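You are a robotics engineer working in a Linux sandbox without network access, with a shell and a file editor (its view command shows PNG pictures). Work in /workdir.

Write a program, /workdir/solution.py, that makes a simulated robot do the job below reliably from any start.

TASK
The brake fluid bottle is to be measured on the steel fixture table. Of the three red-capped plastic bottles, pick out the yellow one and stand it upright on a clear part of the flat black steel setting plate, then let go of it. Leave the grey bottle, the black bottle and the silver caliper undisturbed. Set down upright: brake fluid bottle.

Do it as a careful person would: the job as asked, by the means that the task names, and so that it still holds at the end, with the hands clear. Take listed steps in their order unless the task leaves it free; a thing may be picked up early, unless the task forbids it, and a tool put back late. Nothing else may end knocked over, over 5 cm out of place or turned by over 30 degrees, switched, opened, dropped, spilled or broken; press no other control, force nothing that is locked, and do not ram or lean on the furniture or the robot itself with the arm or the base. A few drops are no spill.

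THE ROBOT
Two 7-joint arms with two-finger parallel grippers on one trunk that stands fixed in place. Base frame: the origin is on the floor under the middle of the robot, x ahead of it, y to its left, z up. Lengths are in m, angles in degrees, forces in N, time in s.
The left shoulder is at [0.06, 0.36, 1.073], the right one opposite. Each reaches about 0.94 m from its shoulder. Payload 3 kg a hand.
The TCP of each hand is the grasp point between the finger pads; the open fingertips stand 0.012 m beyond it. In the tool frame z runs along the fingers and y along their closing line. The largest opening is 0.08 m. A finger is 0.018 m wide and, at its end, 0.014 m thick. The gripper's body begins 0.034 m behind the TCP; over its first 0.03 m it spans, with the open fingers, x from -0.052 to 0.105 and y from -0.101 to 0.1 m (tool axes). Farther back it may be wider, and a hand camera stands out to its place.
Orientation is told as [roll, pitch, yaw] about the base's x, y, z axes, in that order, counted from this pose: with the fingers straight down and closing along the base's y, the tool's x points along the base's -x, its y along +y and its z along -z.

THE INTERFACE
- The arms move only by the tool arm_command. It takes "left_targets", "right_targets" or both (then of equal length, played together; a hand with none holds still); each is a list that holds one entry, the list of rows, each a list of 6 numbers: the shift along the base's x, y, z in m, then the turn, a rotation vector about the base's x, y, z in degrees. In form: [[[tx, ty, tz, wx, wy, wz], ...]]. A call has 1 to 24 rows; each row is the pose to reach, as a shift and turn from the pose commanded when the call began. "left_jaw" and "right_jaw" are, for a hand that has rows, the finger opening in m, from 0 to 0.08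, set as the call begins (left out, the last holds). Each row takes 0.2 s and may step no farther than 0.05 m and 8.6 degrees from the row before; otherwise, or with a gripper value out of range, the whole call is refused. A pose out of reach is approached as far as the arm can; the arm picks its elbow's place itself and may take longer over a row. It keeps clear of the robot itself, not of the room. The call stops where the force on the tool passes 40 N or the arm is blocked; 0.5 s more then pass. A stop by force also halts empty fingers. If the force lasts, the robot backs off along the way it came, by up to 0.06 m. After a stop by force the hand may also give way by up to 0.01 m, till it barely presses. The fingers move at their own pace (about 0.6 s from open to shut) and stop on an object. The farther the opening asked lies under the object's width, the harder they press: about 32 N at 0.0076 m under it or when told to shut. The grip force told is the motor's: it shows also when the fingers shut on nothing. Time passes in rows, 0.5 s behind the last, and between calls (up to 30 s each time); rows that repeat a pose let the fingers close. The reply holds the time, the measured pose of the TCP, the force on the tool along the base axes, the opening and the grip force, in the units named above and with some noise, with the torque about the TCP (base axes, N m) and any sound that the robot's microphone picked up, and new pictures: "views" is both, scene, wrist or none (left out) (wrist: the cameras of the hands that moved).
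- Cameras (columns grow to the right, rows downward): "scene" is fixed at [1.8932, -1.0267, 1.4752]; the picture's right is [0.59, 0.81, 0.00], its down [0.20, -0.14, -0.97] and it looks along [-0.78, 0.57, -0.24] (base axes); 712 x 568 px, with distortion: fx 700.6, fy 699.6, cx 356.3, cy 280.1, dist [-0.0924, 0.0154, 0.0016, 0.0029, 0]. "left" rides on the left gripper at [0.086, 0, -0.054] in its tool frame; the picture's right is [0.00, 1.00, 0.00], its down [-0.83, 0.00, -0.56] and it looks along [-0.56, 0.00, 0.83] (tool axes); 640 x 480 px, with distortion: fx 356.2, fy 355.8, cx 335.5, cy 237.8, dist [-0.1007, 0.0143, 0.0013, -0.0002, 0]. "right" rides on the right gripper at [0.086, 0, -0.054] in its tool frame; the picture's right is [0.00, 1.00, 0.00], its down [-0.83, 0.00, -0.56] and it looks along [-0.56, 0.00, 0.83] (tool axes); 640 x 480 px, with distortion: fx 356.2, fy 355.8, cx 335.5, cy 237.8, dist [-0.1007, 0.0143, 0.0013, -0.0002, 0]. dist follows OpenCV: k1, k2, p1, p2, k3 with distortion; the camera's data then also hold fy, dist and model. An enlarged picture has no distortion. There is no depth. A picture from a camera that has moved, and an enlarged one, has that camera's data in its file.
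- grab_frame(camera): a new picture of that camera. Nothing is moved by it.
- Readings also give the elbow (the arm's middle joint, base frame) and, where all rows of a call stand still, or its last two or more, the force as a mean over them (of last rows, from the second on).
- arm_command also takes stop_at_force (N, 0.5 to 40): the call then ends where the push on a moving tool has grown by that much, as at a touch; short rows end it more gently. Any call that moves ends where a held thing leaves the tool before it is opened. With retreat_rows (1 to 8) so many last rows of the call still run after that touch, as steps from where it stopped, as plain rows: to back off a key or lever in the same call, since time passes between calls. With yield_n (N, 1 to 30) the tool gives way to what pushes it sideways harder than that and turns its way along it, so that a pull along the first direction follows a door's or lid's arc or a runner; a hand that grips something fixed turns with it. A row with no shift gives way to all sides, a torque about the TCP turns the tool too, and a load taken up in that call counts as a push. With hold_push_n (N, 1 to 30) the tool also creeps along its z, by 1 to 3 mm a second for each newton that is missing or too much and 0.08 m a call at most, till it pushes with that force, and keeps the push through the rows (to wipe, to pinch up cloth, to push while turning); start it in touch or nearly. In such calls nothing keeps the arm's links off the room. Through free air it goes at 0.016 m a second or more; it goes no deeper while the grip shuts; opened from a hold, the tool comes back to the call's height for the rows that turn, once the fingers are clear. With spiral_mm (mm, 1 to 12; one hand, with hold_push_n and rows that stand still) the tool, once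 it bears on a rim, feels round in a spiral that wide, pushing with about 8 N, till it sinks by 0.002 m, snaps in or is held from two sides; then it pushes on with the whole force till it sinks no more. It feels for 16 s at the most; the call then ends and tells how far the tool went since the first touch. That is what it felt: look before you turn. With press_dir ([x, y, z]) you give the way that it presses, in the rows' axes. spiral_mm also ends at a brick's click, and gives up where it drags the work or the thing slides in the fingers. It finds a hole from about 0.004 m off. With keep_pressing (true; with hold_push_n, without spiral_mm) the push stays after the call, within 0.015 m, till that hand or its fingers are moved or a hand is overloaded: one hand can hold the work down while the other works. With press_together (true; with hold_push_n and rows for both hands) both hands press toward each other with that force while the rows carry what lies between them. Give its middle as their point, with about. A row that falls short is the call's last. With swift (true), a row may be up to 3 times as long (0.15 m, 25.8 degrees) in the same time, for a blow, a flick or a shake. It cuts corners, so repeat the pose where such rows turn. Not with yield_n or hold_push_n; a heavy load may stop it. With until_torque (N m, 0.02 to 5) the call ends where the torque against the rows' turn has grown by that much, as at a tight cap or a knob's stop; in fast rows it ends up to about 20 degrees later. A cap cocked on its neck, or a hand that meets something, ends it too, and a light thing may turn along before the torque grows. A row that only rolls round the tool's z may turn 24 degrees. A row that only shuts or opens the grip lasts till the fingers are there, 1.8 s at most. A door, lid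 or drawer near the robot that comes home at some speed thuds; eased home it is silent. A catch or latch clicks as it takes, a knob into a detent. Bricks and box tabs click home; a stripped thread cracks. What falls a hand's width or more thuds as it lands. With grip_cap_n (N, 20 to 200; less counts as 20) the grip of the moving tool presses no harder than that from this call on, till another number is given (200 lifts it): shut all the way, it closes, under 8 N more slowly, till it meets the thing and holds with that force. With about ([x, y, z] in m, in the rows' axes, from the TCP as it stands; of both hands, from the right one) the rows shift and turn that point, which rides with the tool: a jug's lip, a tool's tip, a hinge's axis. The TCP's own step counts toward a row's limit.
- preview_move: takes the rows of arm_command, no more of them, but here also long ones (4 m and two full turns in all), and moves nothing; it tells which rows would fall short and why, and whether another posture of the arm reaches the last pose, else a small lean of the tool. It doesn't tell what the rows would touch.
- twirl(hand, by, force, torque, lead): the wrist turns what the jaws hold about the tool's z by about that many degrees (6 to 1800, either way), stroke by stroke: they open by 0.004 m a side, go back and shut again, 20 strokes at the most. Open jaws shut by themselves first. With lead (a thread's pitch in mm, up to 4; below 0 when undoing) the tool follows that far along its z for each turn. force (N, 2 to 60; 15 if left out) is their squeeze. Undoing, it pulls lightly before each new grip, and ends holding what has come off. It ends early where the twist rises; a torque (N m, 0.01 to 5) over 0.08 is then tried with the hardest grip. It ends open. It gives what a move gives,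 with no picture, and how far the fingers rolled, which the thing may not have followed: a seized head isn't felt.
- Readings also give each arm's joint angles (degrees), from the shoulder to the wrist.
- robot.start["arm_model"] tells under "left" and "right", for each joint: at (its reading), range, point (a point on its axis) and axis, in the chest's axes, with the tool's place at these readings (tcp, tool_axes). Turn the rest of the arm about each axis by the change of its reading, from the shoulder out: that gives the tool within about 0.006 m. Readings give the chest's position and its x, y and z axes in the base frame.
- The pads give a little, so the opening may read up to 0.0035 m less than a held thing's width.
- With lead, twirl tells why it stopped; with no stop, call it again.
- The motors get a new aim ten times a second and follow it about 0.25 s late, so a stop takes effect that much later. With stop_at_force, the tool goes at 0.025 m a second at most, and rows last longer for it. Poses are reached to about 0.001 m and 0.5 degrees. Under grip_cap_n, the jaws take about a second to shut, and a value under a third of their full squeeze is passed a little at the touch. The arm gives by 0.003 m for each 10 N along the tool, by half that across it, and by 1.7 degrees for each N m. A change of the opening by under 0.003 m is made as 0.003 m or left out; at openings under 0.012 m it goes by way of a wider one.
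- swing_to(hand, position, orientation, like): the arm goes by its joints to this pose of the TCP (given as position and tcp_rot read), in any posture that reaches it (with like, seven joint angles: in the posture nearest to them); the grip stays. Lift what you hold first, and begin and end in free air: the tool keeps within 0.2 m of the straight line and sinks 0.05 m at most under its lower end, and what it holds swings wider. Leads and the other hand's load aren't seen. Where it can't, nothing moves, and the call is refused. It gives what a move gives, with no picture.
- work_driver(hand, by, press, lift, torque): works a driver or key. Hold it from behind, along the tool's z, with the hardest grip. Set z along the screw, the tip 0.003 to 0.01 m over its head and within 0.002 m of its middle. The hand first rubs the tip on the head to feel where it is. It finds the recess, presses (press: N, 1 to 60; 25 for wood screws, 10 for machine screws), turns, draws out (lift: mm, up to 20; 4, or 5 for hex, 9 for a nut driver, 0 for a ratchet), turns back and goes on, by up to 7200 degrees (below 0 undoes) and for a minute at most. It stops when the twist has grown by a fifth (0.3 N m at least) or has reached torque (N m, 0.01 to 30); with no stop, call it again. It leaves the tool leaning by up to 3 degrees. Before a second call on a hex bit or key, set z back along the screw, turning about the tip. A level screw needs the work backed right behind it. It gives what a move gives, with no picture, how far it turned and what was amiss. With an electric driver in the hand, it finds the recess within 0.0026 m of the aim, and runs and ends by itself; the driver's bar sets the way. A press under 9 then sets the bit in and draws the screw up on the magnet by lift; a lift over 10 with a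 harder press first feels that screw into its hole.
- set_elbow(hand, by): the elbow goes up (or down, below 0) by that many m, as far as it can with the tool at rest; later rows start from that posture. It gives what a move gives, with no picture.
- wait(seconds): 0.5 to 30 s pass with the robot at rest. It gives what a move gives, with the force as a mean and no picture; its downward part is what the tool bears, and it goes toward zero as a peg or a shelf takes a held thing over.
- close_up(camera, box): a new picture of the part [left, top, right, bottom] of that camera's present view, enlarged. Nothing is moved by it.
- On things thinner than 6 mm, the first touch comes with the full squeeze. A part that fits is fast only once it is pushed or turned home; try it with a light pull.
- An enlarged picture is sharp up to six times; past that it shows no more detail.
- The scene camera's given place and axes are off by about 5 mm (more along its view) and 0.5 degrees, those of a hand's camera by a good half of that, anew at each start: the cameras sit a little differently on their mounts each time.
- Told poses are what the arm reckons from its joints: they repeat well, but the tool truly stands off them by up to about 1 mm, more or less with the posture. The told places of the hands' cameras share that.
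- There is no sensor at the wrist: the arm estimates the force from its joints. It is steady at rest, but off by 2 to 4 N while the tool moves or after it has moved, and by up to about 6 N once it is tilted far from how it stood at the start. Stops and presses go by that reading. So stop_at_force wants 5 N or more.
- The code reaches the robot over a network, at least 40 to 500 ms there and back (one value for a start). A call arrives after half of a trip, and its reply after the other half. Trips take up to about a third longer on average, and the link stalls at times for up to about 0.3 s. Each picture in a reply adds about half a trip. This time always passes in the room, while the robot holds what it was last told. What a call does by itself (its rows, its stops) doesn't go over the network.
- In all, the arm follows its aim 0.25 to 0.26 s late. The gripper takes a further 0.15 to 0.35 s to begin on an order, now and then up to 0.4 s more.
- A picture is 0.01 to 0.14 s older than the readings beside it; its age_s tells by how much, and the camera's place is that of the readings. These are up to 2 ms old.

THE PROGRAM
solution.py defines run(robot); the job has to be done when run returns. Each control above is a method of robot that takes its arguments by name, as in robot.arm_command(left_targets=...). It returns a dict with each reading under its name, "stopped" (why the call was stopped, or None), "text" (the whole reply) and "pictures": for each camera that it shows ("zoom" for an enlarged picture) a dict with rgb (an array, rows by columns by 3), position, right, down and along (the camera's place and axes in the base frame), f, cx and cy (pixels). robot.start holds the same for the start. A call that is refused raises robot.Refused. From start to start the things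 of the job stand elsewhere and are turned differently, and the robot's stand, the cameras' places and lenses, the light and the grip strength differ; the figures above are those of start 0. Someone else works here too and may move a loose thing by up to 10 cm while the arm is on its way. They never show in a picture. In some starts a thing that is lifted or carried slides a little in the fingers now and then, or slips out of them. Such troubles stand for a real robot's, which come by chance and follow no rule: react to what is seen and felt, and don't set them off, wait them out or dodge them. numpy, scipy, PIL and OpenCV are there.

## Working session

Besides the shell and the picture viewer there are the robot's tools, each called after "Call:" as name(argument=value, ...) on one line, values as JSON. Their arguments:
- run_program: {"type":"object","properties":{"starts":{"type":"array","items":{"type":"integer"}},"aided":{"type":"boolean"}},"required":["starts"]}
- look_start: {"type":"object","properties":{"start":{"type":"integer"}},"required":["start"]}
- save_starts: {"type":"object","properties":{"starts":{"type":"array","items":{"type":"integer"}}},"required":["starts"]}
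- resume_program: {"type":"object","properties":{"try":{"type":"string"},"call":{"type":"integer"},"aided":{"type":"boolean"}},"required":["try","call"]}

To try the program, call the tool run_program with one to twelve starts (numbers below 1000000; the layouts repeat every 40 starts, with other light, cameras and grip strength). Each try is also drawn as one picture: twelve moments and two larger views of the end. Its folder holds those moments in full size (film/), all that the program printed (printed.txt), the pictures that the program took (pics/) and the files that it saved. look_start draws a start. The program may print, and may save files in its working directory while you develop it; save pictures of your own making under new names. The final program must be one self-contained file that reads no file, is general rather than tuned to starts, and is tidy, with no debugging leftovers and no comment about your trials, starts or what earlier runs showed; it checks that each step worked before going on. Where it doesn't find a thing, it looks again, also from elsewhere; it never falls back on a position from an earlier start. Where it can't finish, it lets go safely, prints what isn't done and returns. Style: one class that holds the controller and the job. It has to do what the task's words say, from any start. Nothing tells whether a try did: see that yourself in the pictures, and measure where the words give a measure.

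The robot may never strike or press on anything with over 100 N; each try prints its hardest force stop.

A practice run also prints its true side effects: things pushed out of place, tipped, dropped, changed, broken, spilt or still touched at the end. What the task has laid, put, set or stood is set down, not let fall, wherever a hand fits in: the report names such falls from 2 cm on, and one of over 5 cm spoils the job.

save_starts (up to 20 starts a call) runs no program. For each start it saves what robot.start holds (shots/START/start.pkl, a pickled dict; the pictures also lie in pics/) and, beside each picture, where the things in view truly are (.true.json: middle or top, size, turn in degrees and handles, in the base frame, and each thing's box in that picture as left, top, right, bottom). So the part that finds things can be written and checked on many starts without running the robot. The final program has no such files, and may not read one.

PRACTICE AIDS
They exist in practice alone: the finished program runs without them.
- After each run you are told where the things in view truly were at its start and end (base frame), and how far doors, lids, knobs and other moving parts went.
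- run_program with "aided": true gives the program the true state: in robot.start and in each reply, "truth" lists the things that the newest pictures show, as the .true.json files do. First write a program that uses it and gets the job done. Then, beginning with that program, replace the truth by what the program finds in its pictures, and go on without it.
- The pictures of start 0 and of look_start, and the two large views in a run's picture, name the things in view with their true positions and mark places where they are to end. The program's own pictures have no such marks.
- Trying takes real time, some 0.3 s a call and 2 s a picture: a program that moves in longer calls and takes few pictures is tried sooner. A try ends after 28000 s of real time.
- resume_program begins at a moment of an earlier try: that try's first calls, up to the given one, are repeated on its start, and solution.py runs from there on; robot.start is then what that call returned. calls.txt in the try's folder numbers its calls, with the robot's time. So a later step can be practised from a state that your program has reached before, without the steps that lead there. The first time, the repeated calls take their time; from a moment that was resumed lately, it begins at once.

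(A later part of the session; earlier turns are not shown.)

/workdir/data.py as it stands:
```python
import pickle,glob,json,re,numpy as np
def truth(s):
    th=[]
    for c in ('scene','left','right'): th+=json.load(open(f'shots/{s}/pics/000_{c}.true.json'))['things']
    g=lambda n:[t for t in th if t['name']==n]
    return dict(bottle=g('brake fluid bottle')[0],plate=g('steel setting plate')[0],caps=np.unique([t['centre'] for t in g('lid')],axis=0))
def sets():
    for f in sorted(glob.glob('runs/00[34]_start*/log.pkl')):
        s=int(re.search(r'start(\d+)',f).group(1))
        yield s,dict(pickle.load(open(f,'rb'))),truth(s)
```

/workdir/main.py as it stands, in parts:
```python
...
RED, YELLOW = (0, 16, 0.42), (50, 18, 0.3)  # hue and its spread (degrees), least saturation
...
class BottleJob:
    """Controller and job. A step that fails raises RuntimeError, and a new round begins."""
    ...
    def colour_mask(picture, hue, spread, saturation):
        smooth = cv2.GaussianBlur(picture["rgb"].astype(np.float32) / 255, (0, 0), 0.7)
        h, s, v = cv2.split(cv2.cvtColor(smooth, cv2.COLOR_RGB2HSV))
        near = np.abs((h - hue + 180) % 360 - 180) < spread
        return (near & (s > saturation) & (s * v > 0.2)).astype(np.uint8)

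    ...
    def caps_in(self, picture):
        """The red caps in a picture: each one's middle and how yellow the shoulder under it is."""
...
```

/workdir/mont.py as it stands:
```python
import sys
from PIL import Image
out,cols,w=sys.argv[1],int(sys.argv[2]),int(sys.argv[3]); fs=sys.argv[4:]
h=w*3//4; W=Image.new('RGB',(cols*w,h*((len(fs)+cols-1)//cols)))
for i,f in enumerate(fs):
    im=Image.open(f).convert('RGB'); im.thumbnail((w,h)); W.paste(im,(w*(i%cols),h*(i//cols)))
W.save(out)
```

```bash
cd /workdir && cat -n main.py | sed -n 420,830p
```

```text
   420	        on_plate = self.plate_distance(self.fine) < -0.012
   421	        for picture in pictures:
   422	            colours, visible = self.top_view(picture, self.table_z + PLATE_HEIGHT)
   423	            if (visible & on_plate).sum() < 0.1 * on_plate.sum():
   424	                continue
   425	            colours -= np.median(colours[visible & on_plate], axis=0)
   426	            silver = (colours.mean(axis=2) > 0.5) & (colours[..., 0] - colours[..., 2] < 0.3)
   427	            bright |= ndimage.binary_opening(silver & visible, np.ones((3, 3)))
   428	            seen |= visible
   429	        labels, _ = ndimage.label(bright | self.clutter & ~seen)
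   430	        self.clutter = np.isin(labels, labels[on_plate | self.clutter]) & (labels > 0)
   431	
   432	    def find_table_edge(self, pictures):
   433	        """The line, before the bottles, where the pale floor gives way to the dark table."""
   434	        pale = np.zeros(self.fine.shape[:2])
   435	        for picture in pictures:
   436	            colours, visible = self.top_view(picture, self.table_z)
   437	            red = colours[..., 0]
   438	            pale += np.clip((red - np.percentile(red[visible], 30)) / 0.35 - 1, -1, 1) * visible
   439	        caps = np.array([self.cap] + self.others)[:, :2]
   440	        candidates = []
   441	        for angle in np.arange(-20.0, 20.5, 1.0):
   442	            normal = self.turned(np.array([1.0, 0.0]), angle)
   443	            bins = np.maximum(self.fine @ normal / FINE, 0).astype(int)
   444	            profile = np.bincount(bins.ravel(), pale.ravel())
   445	            step = ndimage.correlate1d(profile, [1.0] * 6 + [-1.0] * 6)
   446	            step = step[:int((caps @ normal).min() / FINE)]
   447	            candidates.append((step.max(), angle, np.argmax(step) * FINE))
   448	        _, angle, offset = max(candidates)
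   449	        self.table_edge = (self.turned(np.array([1.0, 0.0]), angle), offset)
   450	
   451	    # -------------------------------------------------------------------- routes
   452	
   453	    def heading(self, hand, xy):
   454	        """The hand points away from its shoulder, a little outward to spare the wrist's range."""
   455	        away = xy - self.shoulder[hand][:2]
   456	        return np.degrees(np.arctan2(away[..., 1], away[..., 0])) + 8.0 * SIDE[hand]
   457	
   458	    def orientation(self, hand, xy, tilt, spin=180.0):
   459	        """Fingers down and outward by tilt; spun half round, the camera is on the upper side."""
   460	        angles = [self.heading(hand, np.asarray(xy)), -tilt, -spin * SIDE[hand]]
   461	        return Rotation.from_euler("ZYZ", angles, degrees=True) * FINGERS_DOWN
   462	
   463	    def in_tool_frame(self, hand, tilt, points, lift):
   464	        """Points as the tool sees them while it holds the bottle over each cell."""
   465	        offset = points - self.at_height(self.cells, self.table_z + CAP_LEVEL + lift)[:, None]
   466	        offset[..., :2] = self.turned(offset, -self.heading(hand, self.cells)[:, None])
   467	        axes = Rotation.from_euler("YZ", [-tilt, 180.0], degrees=True) * FINGERS_DOWN
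   468	        return offset @ axes.as_matrix()
   469	
   470	    def arm_costs(self, hand, tilt, lift):
   471	        """For each cell: the cost of the arm's stretch and of the hand's nearness to other caps."""
   472	        shoulder = self.in_tool_frame(hand, tilt, self.shoulder[hand][None], 0.03)[:, 0]
   473	        stretch = np.hypot(np.hypot(*shoulder[:, :2].T) - WRIST_ASIDE, shoulder[:, 2] + WRIST_BEHIND)
   474	        cost = (np.maximum(stretch - STRETCH_EASY, 0) / 0.02) ** 2 + (tilt / 60) ** 4
   475	        for other in self.others:
   476	            rim = other + self.at_height(self.circle(CAP_RADIUS, 8), CAP_HEIGHT / 2 + 0.003)
   477	            local = self.in_tool_frame(hand, tilt, rim, lift)
   478	            gap = np.min([self.box_distance(local - middle, half).min(axis=1) - rounding
   479	                          for middle, half, rounding in HAND_PARTS], axis=0)
   480	            cost += 30 * np.exp(-gap / 0.005)
   481	        return np.where((STRETCH_MIN < stretch) & (stretch < STRETCH_MAX), cost, np.inf)
   482	
   483	    def rim_costs(self, hand):
   484	        """For each cell: the cost of being at a rim off which a slipping bottle tips out between the fingers."""
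   485	        ahead = self.turned(np.array([COARSE, 0.0]), self.heading(hand, self.cells))
   486	        slope = (self.plate_distance(self.cells + ahead) - self.plate_distance(self.cells - ahead)) / (2 * COARSE)
   487	        return 6 * slope ** 2 * (np.abs(self.plate_distance(self.cells) - 0.015) < 0.03)
   488	
   489	    def bottle_costs(self, yaws):
   490	        """For each cell: the cost of passing it, of pausing on the table there and of ending there."""
   491	        outline = self.footprint(self.cells, yaws)
   492	        gap = self.sample(self.clutter_distances(), outline).min(axis=1)
   493	        for other in self.others:
   494	            gap = np.minimum(gap, np.linalg.norm(outline - other[:2], axis=2).min(axis=1) - BODY_RADIUS)
   495	            gap[np.linalg.norm(self.cells - other[:2], axis=1) < BODY_RADIUS] = -BODY_RADIUS
   496	        normal, offset = self.table_edge
   497	        overhang = np.clip(0.07 + offset - self.cells @ normal, 0, 0.1)
   498	        from_plate = self.plate_distance(outline)
   499	        over_rim = (from_plate.min(axis=1) < 0.005) & (self.plate_distance(self.cells) > -0.025)
   500	        passing = 1 + 60 * np.exp(-gap / 0.01) + (overhang / 0.018) ** 2 + 3 * over_rim
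   501	        on_table = np.min([gap, from_plate.min(axis=1), (outline @ normal).min(axis=1) - offset], axis=0)
   502	        on_plate = np.minimum(gap, -from_plate.max(axis=1))
   503	        pausing = np.where(on_table > 0.012, 3 * np.exp(-on_table / 0.012), np.inf)
   504	        ending = np.where(on_plate > 0.008, 10 * np.exp(-on_plate / 0.015), np.inf)
   505	        return passing, pausing, ending
   506	
   507	    def spread(self, passing, initial):
   508	        """Least cost of a way to each cell from cells with an initial cost, and the cells before."""
   509	        a, b = self.links
   510	        count = len(self.cells)
   511	        weight = (passing[a] + passing[b]) / 2 * np.linalg.norm(self.cells[a] - self.cells[b], axis=1)
   512	        weight = np.concatenate([weight, initial + 1e-9])
   513	        a, b = np.concatenate([a, np.full(count, count)]), np.concatenate([b, np.arange(count)])
   514	        usable = np.isfinite(weight)
   515	        graph = sparse.csr_matrix((weight[usable], (a[usable], b[usable])), shape=(count + 1,) * 2)
   516	        cost, before = dijkstra(graph, directed=False, indices=count, return_predecessors=True)
   517	        return cost[:count], before[:count]
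   518	
   519	    def plan(self, grips, stop_soon=False):
   520	        """The best of these grips (hand, tilt) and its route: to the plate, or to a place for a new grip."""
   521	        standing = {(hand, tilt): 0.1 * self.arm_costs(hand, tilt, 0.0) for hand in SIDE for tilt in TILTS}
   522	        moving = {grip: self.arm_costs(*grip, CARRY_LIFT) + self.rim_costs(grip[0]) for grip in standing}
   523	        passing, _, ending = self.bottle_costs(None)
   524	        if not np.isfinite(ending).any():
   525	            ending = np.min([self.bottle_costs(yaw)[2] for yaw in (0.0, 45.0, 90.0, 135.0)], axis=0)
   526	        if not np.isfinite(ending).any():
   527	            raise RuntimeError("the plate has no clear part that is large enough")
   528	        ending -= ending.min()
   529	        onward = np.min([self.spread(passing + moving[grip], ending + standing[grip])[0] + standing[grip]
   530	                         for grip in standing], axis=0)
   531	        here = np.argmin(np.linalg.norm(self.cells - self.cap[:2], axis=1))
   532	        best_cost, best = np.inf, None
   533	        for hand, tilt in grips:
   534	            turn = self.heading(hand, self.cells) - self.heading(hand, self.cap[:2])
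   535	            passing, pausing, ending = self.bottle_costs(self.yaw + turn)
   536	            initial = np.where(np.arange(len(self.cells)) == here, standing[hand, tilt], np.inf)
   537	            cost, before = self.spread(passing + moving[hand, tilt], initial)
   538	            if np.isfinite(ending).any():
   539	                ending -= ending.min()
   540	            pausing = 0.1 * pausing if stop_soon else pausing + RELAY_COST + onward
   541	            cost += np.minimum(ending, pausing) + standing[hand, tilt]
   542	            if cost.min() < best_cost:
   543	                best_cost, best = cost.min(), (hand, tilt, self.trace(before, np.argmin(cost)))
   544	        if best is None:
   545	            raise RuntimeError("no arm has a way from the bottle to the plate")
   546	        return best
   547	
   548	    def trace(self, before, cell):
   549	        """The smoothed route from the bottle to this cell."""
   550	        chain = [cell]
   551	        while before[chain[-1]] < len(self.cells):
   552	            chain.append(before[chain[-1]])
   553	        route = np.vstack([self.cap[:2], self.cells[chain[-2::-1]]])
   554	        padded = np.pad(route, ((6, 6), (0, 0)), mode="edge")
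   555	        return ndimage.gaussian_filter1d(padded, 1.5, axis=0, mode="nearest")
   556	
   557	    # -------------------------------------------------------------------- motion
   558	
   559	    def pose(self, hand):
   560	        turn = Rotation.from_euler("xyz", self.readings[f"{hand}_tcp_rot"], degrees=True)
   561	        return np.array(self.readings[f"{hand}_position"]), turn * FINGERS_DOWN
   562	
   563	    def move(self, routes, step=0.04, **options):
   564	        """Take hands through lists of poses (of equal length), easing in and out; tell why it stopped."""
   565	        routes = {hand: [self.commanded[hand]] + poses for hand, poses in routes.items()}
   566	        lengths = np.max([[max(np.linalg.norm(q - p) / step, np.degrees((s * r.inv()).magnitude()) / 8, 1e-6)
   567	                           for (p, r), (q, s) in zip(poses, poses[1:])] for poses in routes.values()], axis=0)
   568	        marks = np.concatenate([[0.0], np.cumsum(lengths)])
   569	        count = int(np.ceil(marks[-1])) + 2
   570	        speed = np.minimum(3, np.minimum(np.arange(count) + 1, count - np.arange(count)))
   571	        progress = np.interp(np.cumsum(speed) / speed.sum() * marks[-1], marks, np.arange(len(marks)))
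   572	        for part in np.array_split(progress, -(-count // 24)):
   573	            stopped = self.command({hand: [self.between(poses, at) for at in part]
   574	                                    for hand, poses in routes.items()}, **options)
   575	            if stopped:
   576	                return stopped
   577	        return None
   578	
   579	    @staticmethod
   580	    def between(poses, at):
   581	        index = min(int(at), len(poses) - 2)
   582	        (p, r), (q, s), share = poses[index], poses[index + 1], at - index
   583	        return p + share * (q - p), Rotation.from_rotvec(share * (s * r.inv()).as_rotvec()) * r
   584	
   585	    def command(self, poses, **options):
   586	        """One call with these poses as its rows; tell why it stopped or fell short, if it did."""
   587	        for hand, rows in poses.items():
   588	            position, rotation = self.commanded[hand]
   589	            options[f"{hand}_targets"] = [[
   590	                np.concatenate([p - position, (r * rotation.inv()).as_rotvec(degrees=True)]).tolist()
   591	                for p, r in rows]]
   592	        self.readings.update(self.robot.arm_command(**options))
   593	        stopped = self.readings["stopped"]
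   594	        for hand, rows in poses.items():
   595	            if not stopped and np.linalg.norm(self.pose(hand)[0] - rows[-1][0]) > 0.008:
   596	                stopped = f"the {hand} hand fell short"
   597	        for hand, rows in poses.items():
   598	            self.commanded[hand] = self.pose(hand) if stopped else rows[-1]
   599	        return stopped
   600	
   601	    def go(self, routes, **options):
   602	        """A move that has to arrive."""
   603	        stopped = self.move(routes, **options)
   604	        if stopped:
   605	            raise RuntimeError(stopped)
   606	
   607	    def shifted(self, hand, shift):
   608	        position, rotation = self.commanded[hand]
   609	        return {hand: [(position + shift, rotation)]}
   610	
   611	    def set_jaw(self, hand, opening):
   612	        self.command({hand: [self.commanded[hand]] * 5}, **{f"{hand}_jaw": opening})
   613	        return self.readings[f"{hand}_finger_gap"]
   614	
   615	    def rest(self):
   616	        self.readings.update(self.robot.wait(seconds=0.5))
   617	
   618	    def load(self, hand):
   619	        """The downward force on the tool at rest."""
   620	        self.rest()
   621	        return -self.readings[f"{hand}_ft_force"][2]
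   622	
   623	    def view_pose(self, hand, viewpoint):
   624	        position = np.array(viewpoint) * [1, SIDE[hand], 1]
   625	        return position, self.orientation(hand, position[:2], 55.0)
   626	
   627	    def raise_hands(self, viewpoint):
   628	        """Rise clear of the bottles and turn the cameras onto the table."""
   629	        routes = {}
   630	        for hand in SIDE:
   631	            position, rotation = self.commanded[hand]
   632	            goal = self.view_pose(hand, viewpoint)
   633	            rise = np.clip(goal[0][2] - position[2], 0, 0.07)
   634	            clear = (position + rise * (UP - 0.4 * rotation.apply(UP) * [1, 1, 0]), rotation)
   635	            halfway = self.between([clear, goal], 0.5)
   636	            if self.readings[f"{hand}_joint angles"][6] > -90:
   637	                halfway = halfway[0], self.orientation(hand, halfway[0][:2], 25.0, spin=90.0)
   638	            routes[hand] = [clear, halfway, goal]
   639	        self.go(routes)
   640	
   641	    # ------------------------------------------------------------------- the job
   642	
   643	    def survey(self):
   644	        """Find all things afresh, from more viewpoints where the first does not show them."""
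   645	        pictures = []
   646	        for viewpoint in VIEWPOINTS:
   647	            self.raise_hands(viewpoint)
   648	            pictures += [self.look(hand) for hand in SIDE]
   649	            self.plate = None
   650	            if not self.find_bottles(pictures):
   651	                missing = "no upright yellow bottle is to be seen"
   652	            elif len(self.others) < 2 and viewpoint != VIEWPOINTS[-1]:
   653	                missing = "another bottle is not to be seen"
   654	            elif not self.find_plate(pictures):
   655	                missing = "the setting plate is not to be seen"
   656	            else:
   657	                self.find_bottles(pictures)  # more exactly, now that the plate is known
   658	                self.find_clutter(pictures)
   659	                self.find_table_edge(pictures)
   660	                return
   661	        raise RuntimeError(missing)
   662	
   663	    def stands_on_plate(self):
   664	        outline = self.footprint(self.cap[:2], self.yaw)
   665	        return (self.plate_distance(outline).max() < 0
   666	                and self.sample(self.clutter_distances(), outline).min() > 0.003
   667	                and abs(self.cap[2] - CAP_LEVEL - PLATE_HEIGHT - self.table_z) < 0.025)
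   668	
   669	    def cap_near(self, picture, place, within):
   670	        caps = [cap for cap, _ in self.caps_in(picture) if np.linalg.norm(cap - place) < within]
   671	        return min(caps, key=lambda cap: np.linalg.norm(cap - place), default=None)
   672	
   673	    def pick(self, hand, tilt):
   674	        """Come down on the cap, looking again at each height, then grip it and lift the bottle."""
   675	        for height, options in ((HOVER, {}), (0.035, {"step": 0.012}), (0.0, {"step": 0.005, "stop_at_force": 9})):
   676	            rotation = self.orientation(hand, self.cap[:2], tilt)
   677	            self.go({hand: [(self.cap + (height - 0.003) * UP, rotation)]}, **options)
   678	            picture = self.look(hand)
   679	            cap = self.cap_near(picture, self.cap, 0.03 if height == HOVER else 0.008)
   680	            if cap is None:
   681	                raise RuntimeError("the bottle is no longer where it was seen")
   682	            self.cap = cap
   683	            if height == HOVER:
   684	                self.yaw = self.find_yaw([picture])
   685	        if abs(self.set_jaw(hand, 0.0) - 2 * CAP_RADIUS) > 0.005:
   686	            raise RuntimeError("the fingers did not shut on the cap")
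   687	        position = self.pose(hand)[0]
   688	        self.holder, self.tilt, self.slide = hand, tilt, 0.0
   689	        self.grip_z = position[2] - PLATE_HEIGHT * (self.plate_distance(position[:2]) < 0)
   690	        self.grip_yaw = self.yaw - self.heading(hand, position[:2])
   691	        cap = self.cap_near(self.look(hand), position, 0.015)
   692	        if cap is None:
   693	            raise RuntimeError("the cap is not between the fingers")
   694	        self.grip_depth = cap[2] - position[2]
   695	        lifted = self.carry_pose(self.commanded[hand][0][:2])
   696	        self.trail = [[self.commanded[hand], lifted]]
   697	        self.go({hand: [lifted]}, step=0.006)
   698	
   699	    def gap_to_plate(self, xy):
   700	        """From the plate to the foot of the bottle, were it held over this place."""
   701	        return self.plate_distance(self.footprint(xy, self.grip_yaw + self.heading(self.holder, xy))).min()
   702	
   703	    def over_rim(self, xy):
   704	        return self.gap_to_plate(xy) < 0 and self.plate_distance(xy) > -0.02
   705	
   706	    def carry_pose(self, xy):
   707	        """The pose that holds the bottle just over the table, or over the plate when near it."""
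   708	        step_up = np.interp(self.gap_to_plate(xy), [0.02, 0.045], [PLATE_HEIGHT, 0.0])
   709	        z = self.grip_z + self.slide + CARRY_LIFT + step_up
   710	        return np.append(xy, z), self.orientation(self.holder, xy, self.tilt)
   711	
   712	    def holds(self):
   713	        return abs(self.readings[f"{self.holder}_finger_gap"] - 2 * CAP_RADIUS) < 0.012
   714	
   715	    def check_grip(self, pictures):
   716	        """See where the bottle is and how far it has slid in the fingers."""
   717	        position = self.pose(self.holder)[0]
   718	        cap = self.cap_near(pictures[self.holder], position, 0.04)
   719	        if cap is None or not self.holds():
   720	            raise RuntimeError("the bottle has slipped from the fingers")
   721	        slide = self.grip_depth - (cap[2] - position[2])
   722	        if slide > SLIDE_LIMIT >= self.slide:
   723	            print("The bottle has slid in the fingers; it is set down at the next safe place.")
   724	        self.cap, self.slide = cap, slide
   725	        self.yaw = self.grip_yaw + self.heading(self.holder, position[:2])
   726	
   727	    def check_carry(self):
   728	        """Right the bottle if it has slid down and drags, and see whether anything has been moved."""
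   729	        came_from = self.cap
   730	        for _ in range(3):
   731	            self.rest()
   732	            pictures = {hand: self.look(hand) for hand in SIDE}
   733	            self.check_grip(pictures)
   734	            lag = self.find_lag(pictures.values(), came_from)
   735	            if self.slide < SLIDE_LIMIT or np.linalg.norm(lag) < LEAN_LIMIT:
   736	                break
   737	            self.go(self.shifted(self.holder, lag), step=0.006)
   738	        self.cap[:2] = self.commanded[self.holder][0][:2]
   739	        self.follow_others(pictures.values())
   740	        self.find_plate(pictures.values())
   741	        self.find_clutter([pictures[self.holder]])
   742	
   743	    def carry(self):
   744	        """Carry the bottle in stages to where it is to be set down."""
   745	        for _ in range(MAX_STAGES):
   746	            self.check_carry()
   747	            slid = self.slide > SLIDE_LIMIT
   748	            hand, _, route = self.plan([(self.holder, self.tilt)], stop_soon=slid)
   749	            if np.linalg.norm(route - route[0], axis=1).max() < 0.015:
   750	                return
   751	            if slid:
   752	                self.go({hand: [self.carry_pose(route[0])]}, step=0.006)
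   753	            self.advance(route)
   754	        raise RuntimeError("the bottle makes no headway")
   755	
   756	    def advance(self, route):
   757	        """Go one stage along the route, without halting over the plate's rim; stop if the load changes."""
   758	        hand = self.holder
   759	        along = np.cumsum(np.linalg.norm(np.diff(route, axis=0), axis=1))
   760	        stage = along[-1] / np.ceil(along[-1] / STAGE_LENGTH)
   761	        poses = [self.commanded[hand]]
   762	        for xy, distance in zip(route[1:], along):
   763	            poses.append(self.carry_pose(xy))
   764	            if distance >= stage and not self.over_rim(xy):
   765	                break
   766	        self.move({hand: poses}, step=0.012, stop_at_force=5)
   767	        reached = np.argmin([np.linalg.norm(position - self.pose(hand)[0]) for position, _ in poses])
   768	        self.trail.append(poses[:reached + 1])
   769	
   770	    def set_down(self):
   771	        """Lower the bottle; tell whether what is under it has taken its weight."""
   772	        hand = self.holder
   773	        hanging = self.load(hand)
   774	        for _ in range(4):
   775	            depth = self.commanded[hand][0][2] - (self.grip_z - 0.006)
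   776	            self.move(self.shifted(hand, -depth * UP), step=0.0025, stop_at_force=6)
   777	            touch = self.pose(hand)[0][2]
   778	            self.move(self.shifted(hand, -0.003 * UP))
   779	            relief = hanging - self.load(hand)
   780	            if not self.holds() or relief > 5 or touch - self.pose(hand)[0][2] < 0.001:
   781	                return True
   782	        return False
   783	
   784	    def let_go(self):
   785	        """Set down what is held, here or else farther back along its way, and open the fingers."""
   786	        while self.trail and self.holds():
   787	            if not self.over_rim(self.pose(self.holder)[0][:2]) and self.set_down():
   788	                break
   789	            self.go({self.holder: self.trail.pop()[::-1]}, step=0.006)
   790	        self.holder, self.trail = None, []
   791	        for hand in SIDE:
   792	            if self.readings[f"{hand}_finger_gap"] < OPEN - 0.005 and self.set_jaw(hand, OPEN) < OPEN - 0.005:
   793	                raise RuntimeError(f"the {hand} fingers did not open")
   794	
   795	    def run(self):
   796	        trouble, setbacks = "the rounds are used up", 0
   797	        for rounds_left in range(MAX_ROUNDS, -1, -1):
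   798	            try:
   799	                self.let_go()
   800	                self.survey()
   801	                if self.stands_on_plate():
   802	                    print("Done: the brake fluid bottle stands upright on a clear part of the plate.")
   803	                    return
   804	                if rounds_left:
   805	                    hand, tilt, _ = self.plan([(hand, tilt) for hand in SIDE for tilt in TILTS])
   806	                    self.pick(hand, tilt)
   807	                    setbacks = 0
   808	                    self.carry()
   809	            except (RuntimeError, self.robot.Refused) as error:
   810	                trouble, setbacks = str(error), setbacks + 1
   811	                if setbacks > MAX_SETBACKS:
   812	                    break
   813	                print(f"Starting over: {trouble}")
   814	        try:
   815	            self.let_go()
   816	            self.raise_hands(VIEWPOINTS[0])
   817	        except (RuntimeError, self.robot.Refused) as error:
   818	            print(f"The hands are not clear: {error}")
   819	        print(f"Not done: the brake fluid bottle is not known to stand on the plate ({trouble}).")
   820	
   821	
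   822	def run(robot):
   823	    BottleJob(robot).run()
```

```bash
cd /workdir && ls; ls runs | tail -25; ls runs/013_start37 runs/013_start37/pics; cat runs/013_start37/printed.txt; cat runs/013_start37/pics/122_right.json; cat t7.py; cat t8.py; cat t2.py; cat devtail.py
```

```text
brief.py
data.py
devtail.py
inject.py
m.png
main.py
main_v12.py
main_v6.py
margin.py
mont.py
pics
runs
shots
solution.py
start0
summ.py
t1.py
t10.py
t11.py
t12.py
t13.py
t14.py
t2.py
t3.py
t4.py
t5.py
t6.py
t7.py
t8.py
t9.py
011_start53
011_start57
011_start80
011_start82
011_start83
012_start20
012_start21
012_start22
012_start23
012_start24
012_start25
012_start26
012_start27
012_start28
012_start29
013_start30
013_start31
013_start32
013_start33
013_start34
013_start35
013_start36
013_start37
013_start38
013_start39
runs/013_start37:
calls.txt
film
film.png
pics
printed.txt
solution.py

runs/013_start37/pics:
000_left.json
000_left.png
000_right.json
000_right.png
000_scene.json
000_scene.png
004_left.json
004_left.png
005_right.json
005_right.png
008_right.json
008_right.png
010_right.json
010_right.png
012_right.json
012_right.png
015_right.json
015_right.png
018_left.json
018_left.png
019_right.json
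019_right.png
023_left.json
023_left.png
024_right.json
024_right.png
028_left.json
028_left.png
029_right.json
029_right.png
033_left.json
033_left.png
034_right.json
034_right.png
038_left.json
038_left.png
039_right.json
039_right.png
051_left.json
051_left.png
052_right.json
052_right.png
055_right.json
055_right.png
057_right.json
057_right.png
059_right.json
059_right.png
062_right.json
062_right.png
065_left.json
065_left.png
066_right.json
066_right.png
075_left.json
075_left.png
076_right.json
076_right.png
079_right.json
079_right.png
081_right.json
081_right.png
083_right.json
083_right.png
086_right.json
086_right.png
089_left.json
089_left.png
090_right.json
090_right.png
094_left.json
094_left.png
095_right.json
095_right.png
104_left.json
104_left.png
105_right.json
105_right.png
107_right.json
107_right.png
110_right.json
110_right.png
112_right.json
112_right.png
114_left.json
114_left.png
115_right.json
115_right.png
118_right.json
118_right.png
120_right.json
120_right.png
122_right.json
122_right.png
124_left.json
124_left.png
125_right.json
125_right.png
128_right.json
128_right.png
130_right.json
130_right.png
132_right.json
132_right.png
134_left.json
134_left.png
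135_right.json
135_right.png
138_right.json
138_right.png
140_right.json
140_right.png
142_right.json
142_right.png
Starting over: the bottle has slipped from the fingers
Starting over: the bottle has slipped from the fingers
Starting over: the bottle has slipped from the fingers
Starting over: the bottle is no longer where it was seen
Starting over: the bottle is no longer where it was seen
Starting over: the bottle is no longer where it was seen
Not done: the brake fluid bottle is not known to stand on the plate (the bottle is no longer where it was seen).
{"position": [0.6367, -0.5058, 1.1932], "right": [-0.3642, -0.9313, -0.0027], "down": [-0.9045, 0.3531, 0.2393], "along": [-0.222, 0.0895, -0.9709], "f": 356.2, "cx": 335.5, "cy": 237.8, "fy": 355.8, "dist": [-0.1007, 0.0143, 0.0013, -0.0002, 0], "model": "radial", "age_s": 0.037}import pickle,glob,sys,numpy as np,cv2
from PIL import Image
from main import *
J=BottleJob.__new__(BottleJob); n=0
orig=J.fit_cap; outl=[]
def fc(p,o): outl.append(o); return orig(p,o)
J.fit_cap=fc
for f in sorted(glob.glob(sys.argv[1]+'/looks.pkl')):
    L=pickle.load(open(f,'rb'))
    for h,p,R,tr in L:
        if not tr or len(tr)<4: continue
        pos=np.array(R[h+'_position']); c=np.array(tr[0])+[0,0,.104]
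        if np.linalg.norm(pos-c)>0.1: continue
        outl.clear()
        if J.cap_near(p,c,0.06) is None:
            im=p['rgb'].copy(); red=J.colour_mask(p,*RED)
            im[(red-cv2.erode(red,np.ones((3,3))))>0]=(0,255,255)
            for o in outl: im[o[:,1],o[:,0]]=(0,255,0)
            print(f,h)
            Image.fromarray(im[240:480,170:490]).resize((640,480),0).save(f'/tmp/s{n:02d}.png'); n+=1
import pickle,glob,sys,numpy as np,cv2
from main import *
J=BottleJob.__new__(BottleJob); E=[];miss=0; extra=0
for f in sorted(glob.glob(sys.argv[1]+'/looks.pkl')):
    L=pickle.load(open(f,'rb'))
    for h,p,R,tr in L:
        if not tr or len(tr)<4: continue
        pos=np.array(R[h+'_position']); c=np.array(tr[0])+[0,0,.104]
        cs=J.caps_in(p)
        bad=[np.round(k,2) for k,_ in cs if abs(k[2]-1.12)>0.06]
        if bad or len(cs)>3: print(f[5:-10],h,len(cs),bad); 
        if np.linalg.norm(pos-c)>0.1 or tr[2]>1: continue
        k=J.cap_near(p,c,0.06)
        if k is None: miss+=1
        else: E.append(k-c)
E=np.array(E)*1e3; print(len(E),miss,E.mean(0),E.std(0),np.abs(E).max(0))
import numpy as np,pickle,time,cv2,sys
from data import *
import main as M
class Rb: pass
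def job(s):
    r=Rb(); r.start=pickle.load(open(f'shots/{s}/start.pkl','rb')); return M.BottleJob(r),r
def pics(j,r,o):
    j.readings.update(o); r.grab_frame=lambda camera:o
    return [j.look(h) for h in M.SIDE if h in o['pictures']]
def draw(j,P,routes=()):
    col,vis=j.top_view(P,j.table_z+0.018); im=np.clip((np.exp(col)-12)*1.5*(0.4+0.6*vis[...,None]),0,255).astype(np.uint8).copy()
    im[j.clutter]=(255,0,255)
    px=lambda xy:((np.array(xy)-M.MAP_ORIGIN)/M.FINE)[...,::-1].round().astype(np.int32)
    cv2.polylines(im,[px(j.plate[:2]+j.turned(np.array([[1,1],[1,-1],[-1,-1],[-1,1]])*M.PLATE_HALF,j.plate[2]))],True,(0,255,0))
    cv2.polylines(im,[px(j.footprint(j.cap[:2],j.yaw))],True,(255,255,0))
    for o in j.others: cv2.polylines(im,[px(j.footprint(o[:2],None))],True,(255,0,0))
    n,d=j.table_edge; t=np.array([-n[1],n[0]]); cv2.polylines(im,[px([n*d+t,n*d-t])],False,(0,255,255))
    for h,rt in routes: cv2.polylines(im,[px(rt)],False,(255,255,255) if h=='left' else (80,160,255),2)
    return im[:,50:520]
if __name__=='__main__':
  np.set_printoptions(precision=1,suppress=True,linewidth=200); ims=[]
  for s,L,T in sets():
    j,r=job(s); P=pics(j,r,L['survey']); t=time.time()
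    ok=j.find_bottles(P); 
    ys=[round(float(y),2) for p in P for c,y in j.caps_in(p)]; zs=np.array([c[2]-1.115 for p in P for c,y in j.caps_in(p)])*1e3
    if not ok: print(s,'FAIL',ys,zs); continue
    ok2=j.find_plate(P); j.find_clutter(P); st=j.find_table_edge(P); t1=time.time()-t
    tc=np.r_[T['bottle']['centre'][:2],1.115]; dy=lambda y:(y-T['bottle']['yaw']+90)%180-90
    print(s,'z',zs,'y',ys,'tab %.1f'%((j.table_z-.9)*1e3),'cap',(j.cap-tc)*1e3,'yaw',dy(j.yaw),len(j.others),'plate',(j.plate[:2]-T['plate']['centre'][:2])*1e3,'%.1f sc %.2f'%(j.plate[2],j.plate_score(j.plate_evidence(P),j.plate)),'edge %d'%st)
    im=None; routes=[]; c0,y0=j.cap.copy(),j.yaw; t=time.time(); txt=''
    for k in range(3):
        h,tl,rt=j.plan([(h,t_) for h in M.SIDE for t_ in M.TILTS]); routes.append((h,rt)); txt+=f' {h}{tl:.0f}'
        j.yaw+=j.heading(h,rt[-1])-j.heading(h,rt[0]); j.cap=np.r_[rt[-1],j.cap[2]]
        if j.stands_on_plate(): break
    fp=j.footprint(j.cap[:2],j.yaw); txt+=' margins %.0f %.0f'%(-1e3*j.plate_distance(fp).max(),1e3*j.sample(j.clutter_distances(),fp).min())
    j.cap,j.yaw=c0,y0; ims.append(draw(j,P[1],routes)); txt+=' t %.1f %.1f'%(t1,time.time()-t)
    for tag in('pre','at','shut'):
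        if tag in L:
            p=pics(j,r,L[tag])[0]; c=j.cap_near(p,tc,0.03); txt+=f' {tag} {None if c is None else (c-tc)*1e3}'
            if tag=='pre': j.cap=c; txt+=f' {dy(j.find_yaw([p]))}'
    print('    ',txt)
  while len(ims)%4: ims.append(0*ims[0])
  cv2.imwrite('pics/a.png',np.vstack([np.hstack(ims[i:i+4]) for i in range(0,len(ims),4)])[...,::-1])


def run(robot):
    import pickle, time
    f = open('log.txt', 'w'); store = []
    def log(*a): print(*a, file=f, flush=True)
    class Proxy:
        start = robot.start; Refused = robot.Refused
        def __getattr__(self, name):
            def call(**kw):
                o = getattr(robot, name)(**kw)
                if name == 'arm_command':
                    for h in SIDE:
                        if h + '_targets' in kw:
                            log('   mv', h[0], o['t'], len(kw[h + '_targets'][0]), o[h + '_position'], [round(q) for q in o[h + '_joint angles']], 'F', o[h + '_ft_force'], 'g', o[h + '_finger_gap'], o[h + '_finger_force'], (o['stopped'] or '')[:150], [l for l in o['text'].split('\n') if 'sound' in l or 'heard' in l] or '')
                if name == 'wait': log('   wait', o['left_ft_force'][2], o['right_ft_force'][2])
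                for t in o.get('truth', []):
                    if t['name'] == 'brake fluid bottle' and name == 'grab_frame': job.true = (t['centre'], t['yaw'], t['tilt'], t['foot_top_z'][0])
                return o
            return call
    job = BottleJob(Proxy()); job.true = ''
    r = lambda a: None if a is None else np.round(a, 3).tolist()
    def wrap(name):
        fn = getattr(job, name)
        def w(*a, **k):
            try: out = fn(*a, **k)
            except Exception as e:
                log(name, 'RAISED', e, job.true); raise
            if name == 'look': store.append((a[0], out, dict(job.readings, pictures=None), job.true))
            elif name == 'plan': log(' plan', out[0], out[1], r(out[2][-1]), k or '')
            else: log(name, 'cap', r(job.cap), r(job.yaw), 'slide', r(job.slide), 'plate', r(job.plate), 'oth', r([o[:2] for o in job.others]), 'clut', int(job.clutter.sum()), *(('tab', r(job.table_z), r(job.table_edge[1]), len(store)) if name == 'survey' else ()), job.true)
            return out
        setattr(job, name, w)
    for n in ('look', 'survey', 'plan', 'pick', 'check_carry'): wrap(n)
    try: job.run()
    finally: pickle.dump(store, open('looks.pkl', 'wb'))
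```

View /workdir/runs/013_start37/pics/122_right.png

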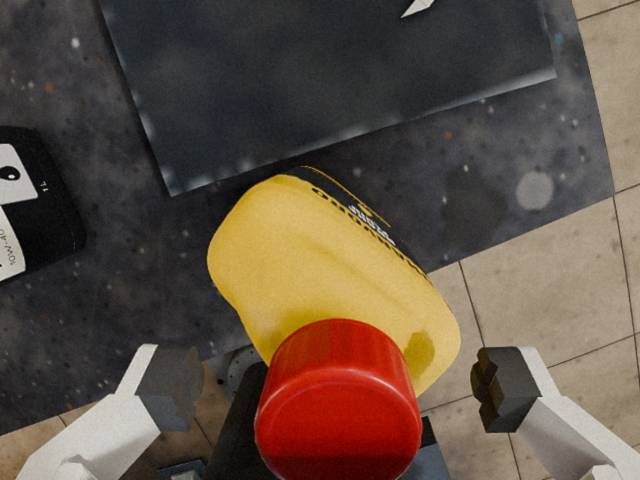

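```bash
cd /workdir && cat > t15.py <<'EOF'
import json,sys,numpy as np,cv2
from PIL import Image
import main
from main import *
def load(f):
    p=json.load(open(f[:-4]+'.json')); p={k:(np.array(v) if isinstance(v,list) else v) for k,v in p.items()}
    p['rgb']=np.array(Image.open(f).convert('RGB')); return p
if __name__=='__main__':
    J=BottleJob.__new__(BottleJob); orig=J.fit_cap; outl=[]
    ls=main.least_squares
    def ls2(f,g,**k):
        r=ls(f,g,**k); print('   guess',g.round(4),'fit',r.x.round(4),'inl',np.mean(np.abs(r.fun)<0.0018).round(2),'d',np.linalg.norm(r.x-g).round(4)); return r
    main.least_squares=ls2
    def fc(p,o): outl.append(o); return orig(p,o)
    J.fit_cap=fc
    for n,f in enumerate(sys.argv[1:]):
        p=load(f); outl.clear(); print(f,[(c.round(4),round(y,2)) for c,y in J.caps_in(p)])
        im=p['rgb'].copy(); red=J.colour_mask(p,*RED)
        im[(red-cv2.erode(red,np.ones((3,3))))>0]=(0,255,255)
        for o in outl: im[o[:,1],o[:,0]]=(0,255,0)
        Image.fromarray(im[240:480,130:530]).resize((800,480),0).save(f'/tmp/s{n:02d}.png')
EOF
python t15.py runs/013_start37/pics/{034,039,066,095,122,132}_right.png; python mont.py m.png 2 800 /tmp/s0[0-5].png
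```

```text
   guess [ 0.5619 -0.3907  1.1428] fit [ 0.558  -0.3898  1.1386] inl 0.78 d 0.0058
runs/013_start37/pics/034_right.png [(array([ 0.558 , -0.3898,  1.1386]), np.float64(0.98))]
   guess [ 0.6436 -0.4702  1.1514] fit [ 0.641  -0.4694  1.1501] inl 0.73 d 0.0031
runs/013_start37/pics/039_right.png []
   guess [ 0.5584 -0.3908  1.1354] fit [ 0.555  -0.3901  1.1324] inl 0.75 d 0.0047
runs/013_start37/pics/066_right.png []
   guess [ 0.5827 -0.4855  1.1515] fit [ 0.58   -0.4844  1.1498] inl 0.74 d 0.0033
runs/013_start37/pics/095_right.png []
   guess [ 0.5807 -0.4845  1.1179] fit [ 0.5781 -0.4834  1.1161] inl 0.74 d 0.0033
runs/013_start37/pics/122_right.png []
   guess [ 0.5808 -0.4845  1.1182] fit [ 0.5781 -0.4835  1.116 ] inl 0.74 d 0.0037
runs/013_start37/pics/132_right.png []
```

View /workdir/m.png

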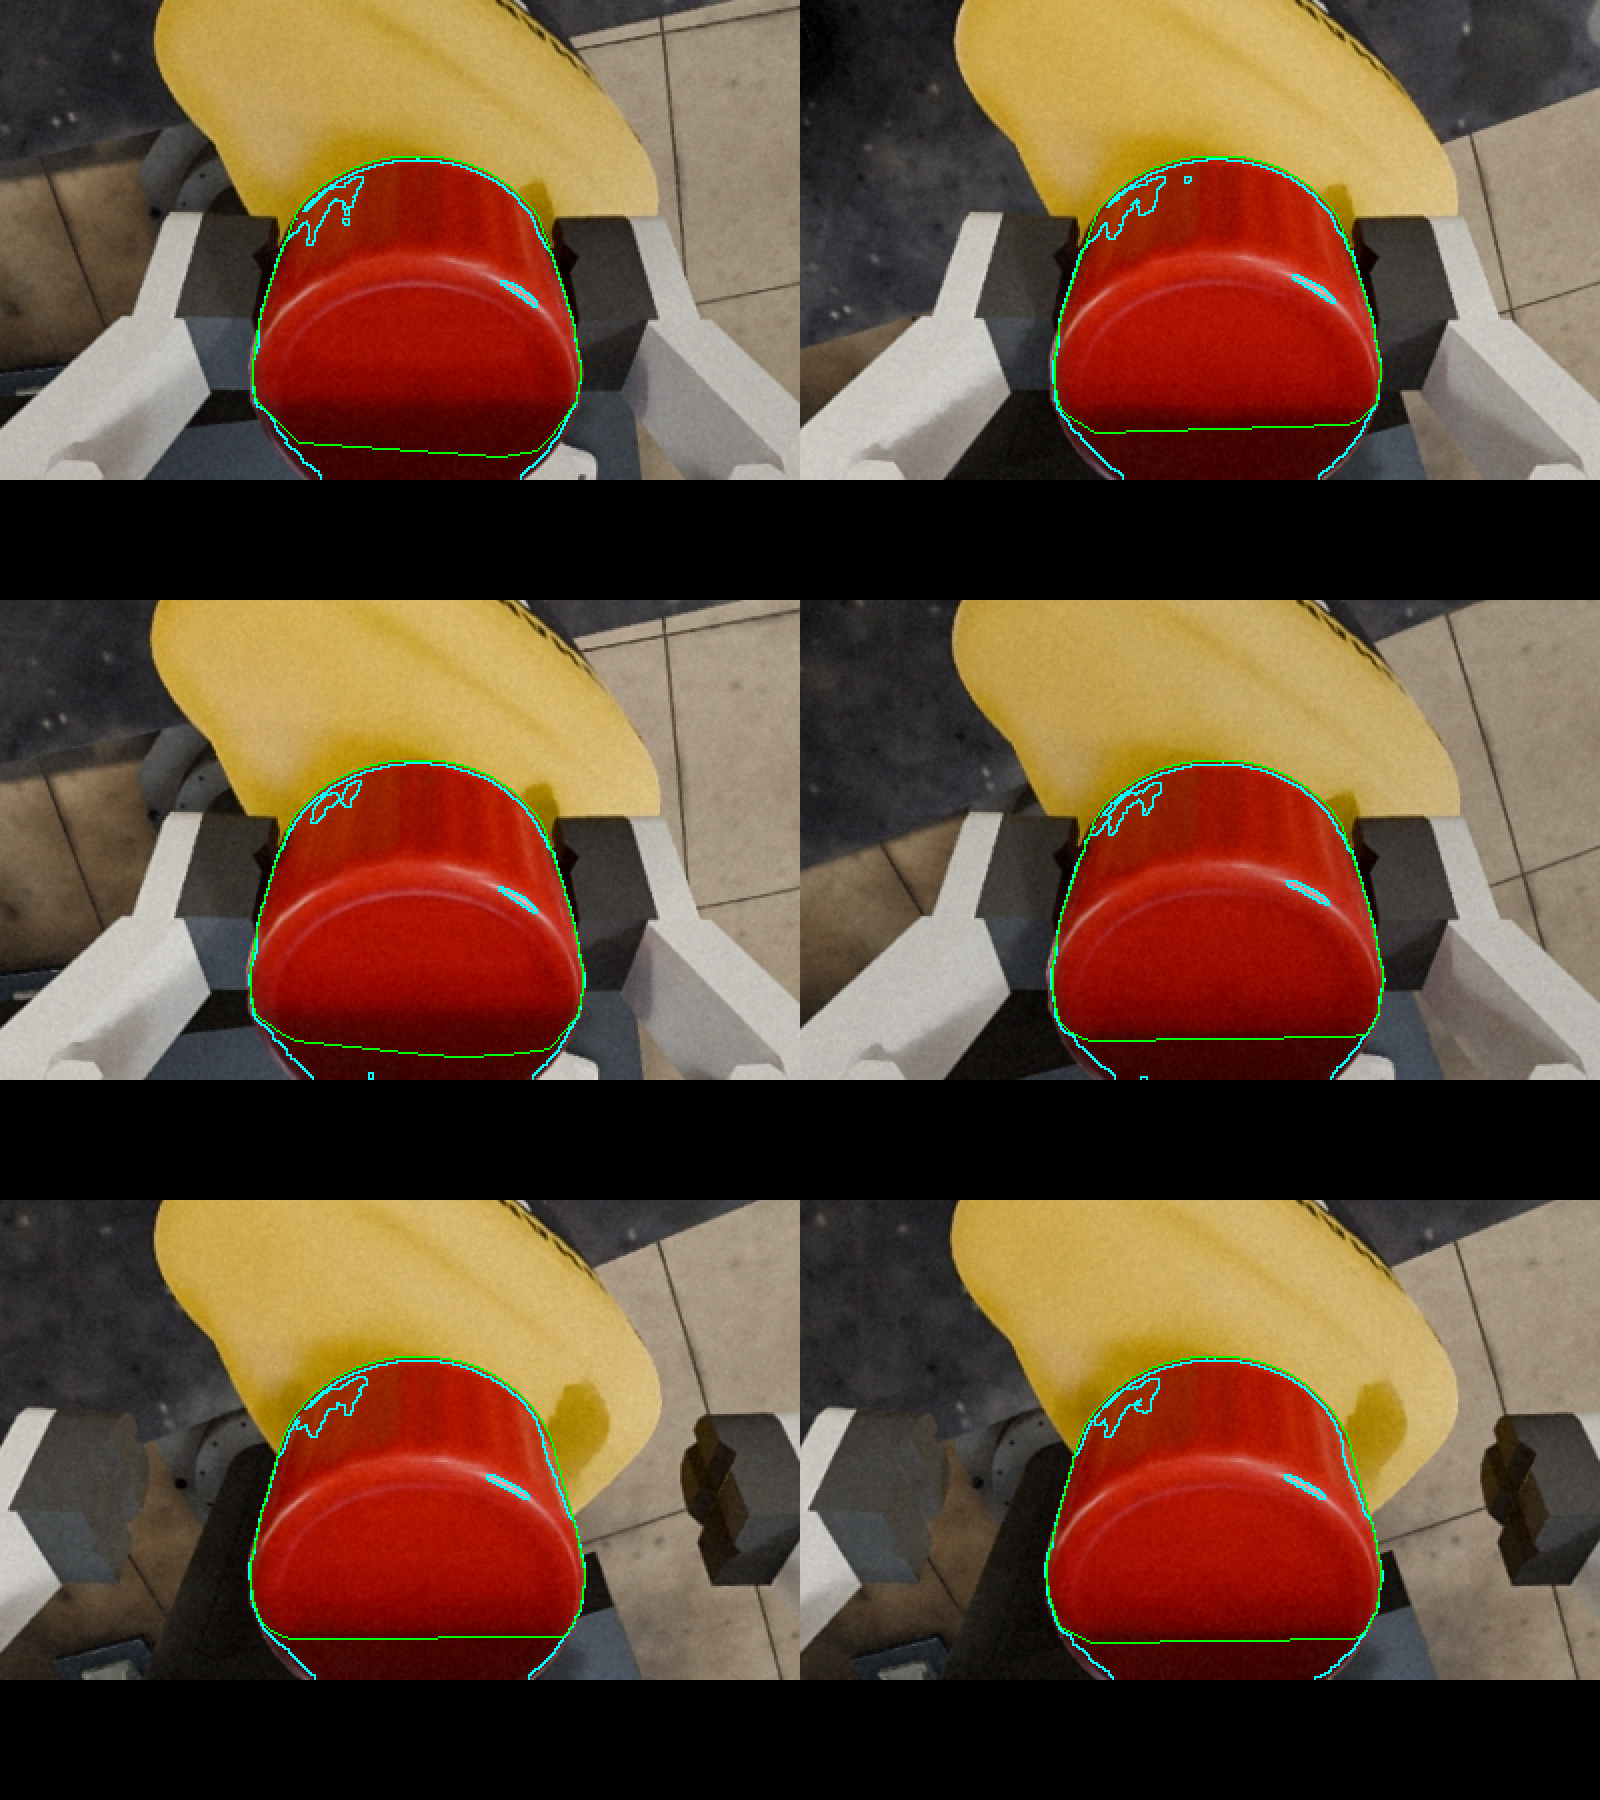

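```bash
cd /workdir && ls runs/013_start30/pics | head -20; python mont.py m.png 2 800 runs/013_start30/pics/000_scene.png runs/013_start30/pics/00[345]_*.png; ls shots; python - <<'EOF'
import json,glob
for s in range(40):
    fs=glob.glob(f'/workdir/shots/{s}/pics/*scene*.true.json')
    if not fs: continue
    t=json.load(open(fs[0]))
    if s==0: print(json.dumps(t)[:1500])
EOF
```

```text
000_left.json
000_left.png
000_right.json
000_right.png
000_scene.json
000_scene.png
004_left.json
004_left.png
005_right.json
005_right.png
008_left.json
008_left.png
009_right.json
009_right.png
012_left.json
012_left.png
013_right.json
013_right.png
016_left.json
016_left.png
0
1
10
11
12
13
14
15
16
17
18
19
2
3
4
5
6
7
8
9
{"time_s": 0.0, "things": [{"name": "brake fluid bottle", "centre": [0.631, 0.34, 1.011], "size": [0.117, 0.058, 0.223], "yaw": 45.0, "tilt": 0, "foot_top_z": [0.9, 1.123], "box": [472, 244, 519, 320]}, {"name": "steel setting plate", "centre": [0.659, -0.323, 0.909], "size": [0.25, 0.31, 0.018], "yaw": -4.0, "tilt": 0, "foot_top_z": [0.9, 0.918], "box": [202, 338, 380, 411]}, {"name": "lid", "centre": [0.631, 0.34, 1.115], "size": [0.04, 0.04, 0.022], "yaw": 45.0, "tilt": 0, "foot_top_z": [1.104, 1.126], "box": [490, 234, 505, 245]}, {"name": "lid", "centre": [0.591, 0.1, 1.115], "size": [0.04, 0.04, 0.022], "yaw": 0.0, "tilt": 0, "foot_top_z": [1.104, 1.126], "box": [412, 243, 427, 254]}, {"name": "lid", "centre": [0.591, -0.04, 1.115], "size": [0.04, 0.04, 0.022], "yaw": 0.0, "tilt": 0, "foot_top_z": [1.104, 1.126], "box": [367, 249, 384, 261]}, {"name": "motor oil bottle", "centre": [0.591, -0.04, 1.011], "size": [0.117, 0.058, 0.223], "yaw": 0.0, "tilt": 0, "foot_top_z": [0.9, 1.123], "box": [355, 261, 396, 346]}, {"name": "motor oil bottle", "centre":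 [0.591, 0.1, 1.011], "size": [0.117, 0.058, 0.223], "yaw": 0.0, "tilt": 0, "foot_top_z": [0.9, 1.123], "box": [398, 253, 440, 335]}, {"name": "caliper slide", "centre": [0.643, -0.389, 0.923], "moves": "slides", "axis": [0.87, 0.49, 0.0], "now": 0.0, "shut_open": [0.0, 0.14], "box": [236, 362, 280, 379]}, {"name": "vernier caliper", "centre": [0.745, -0.342, 0.92], "size": [0.299, 0.096, 0.004], "yaw": 29.0, "tilt": 0, "fo
```

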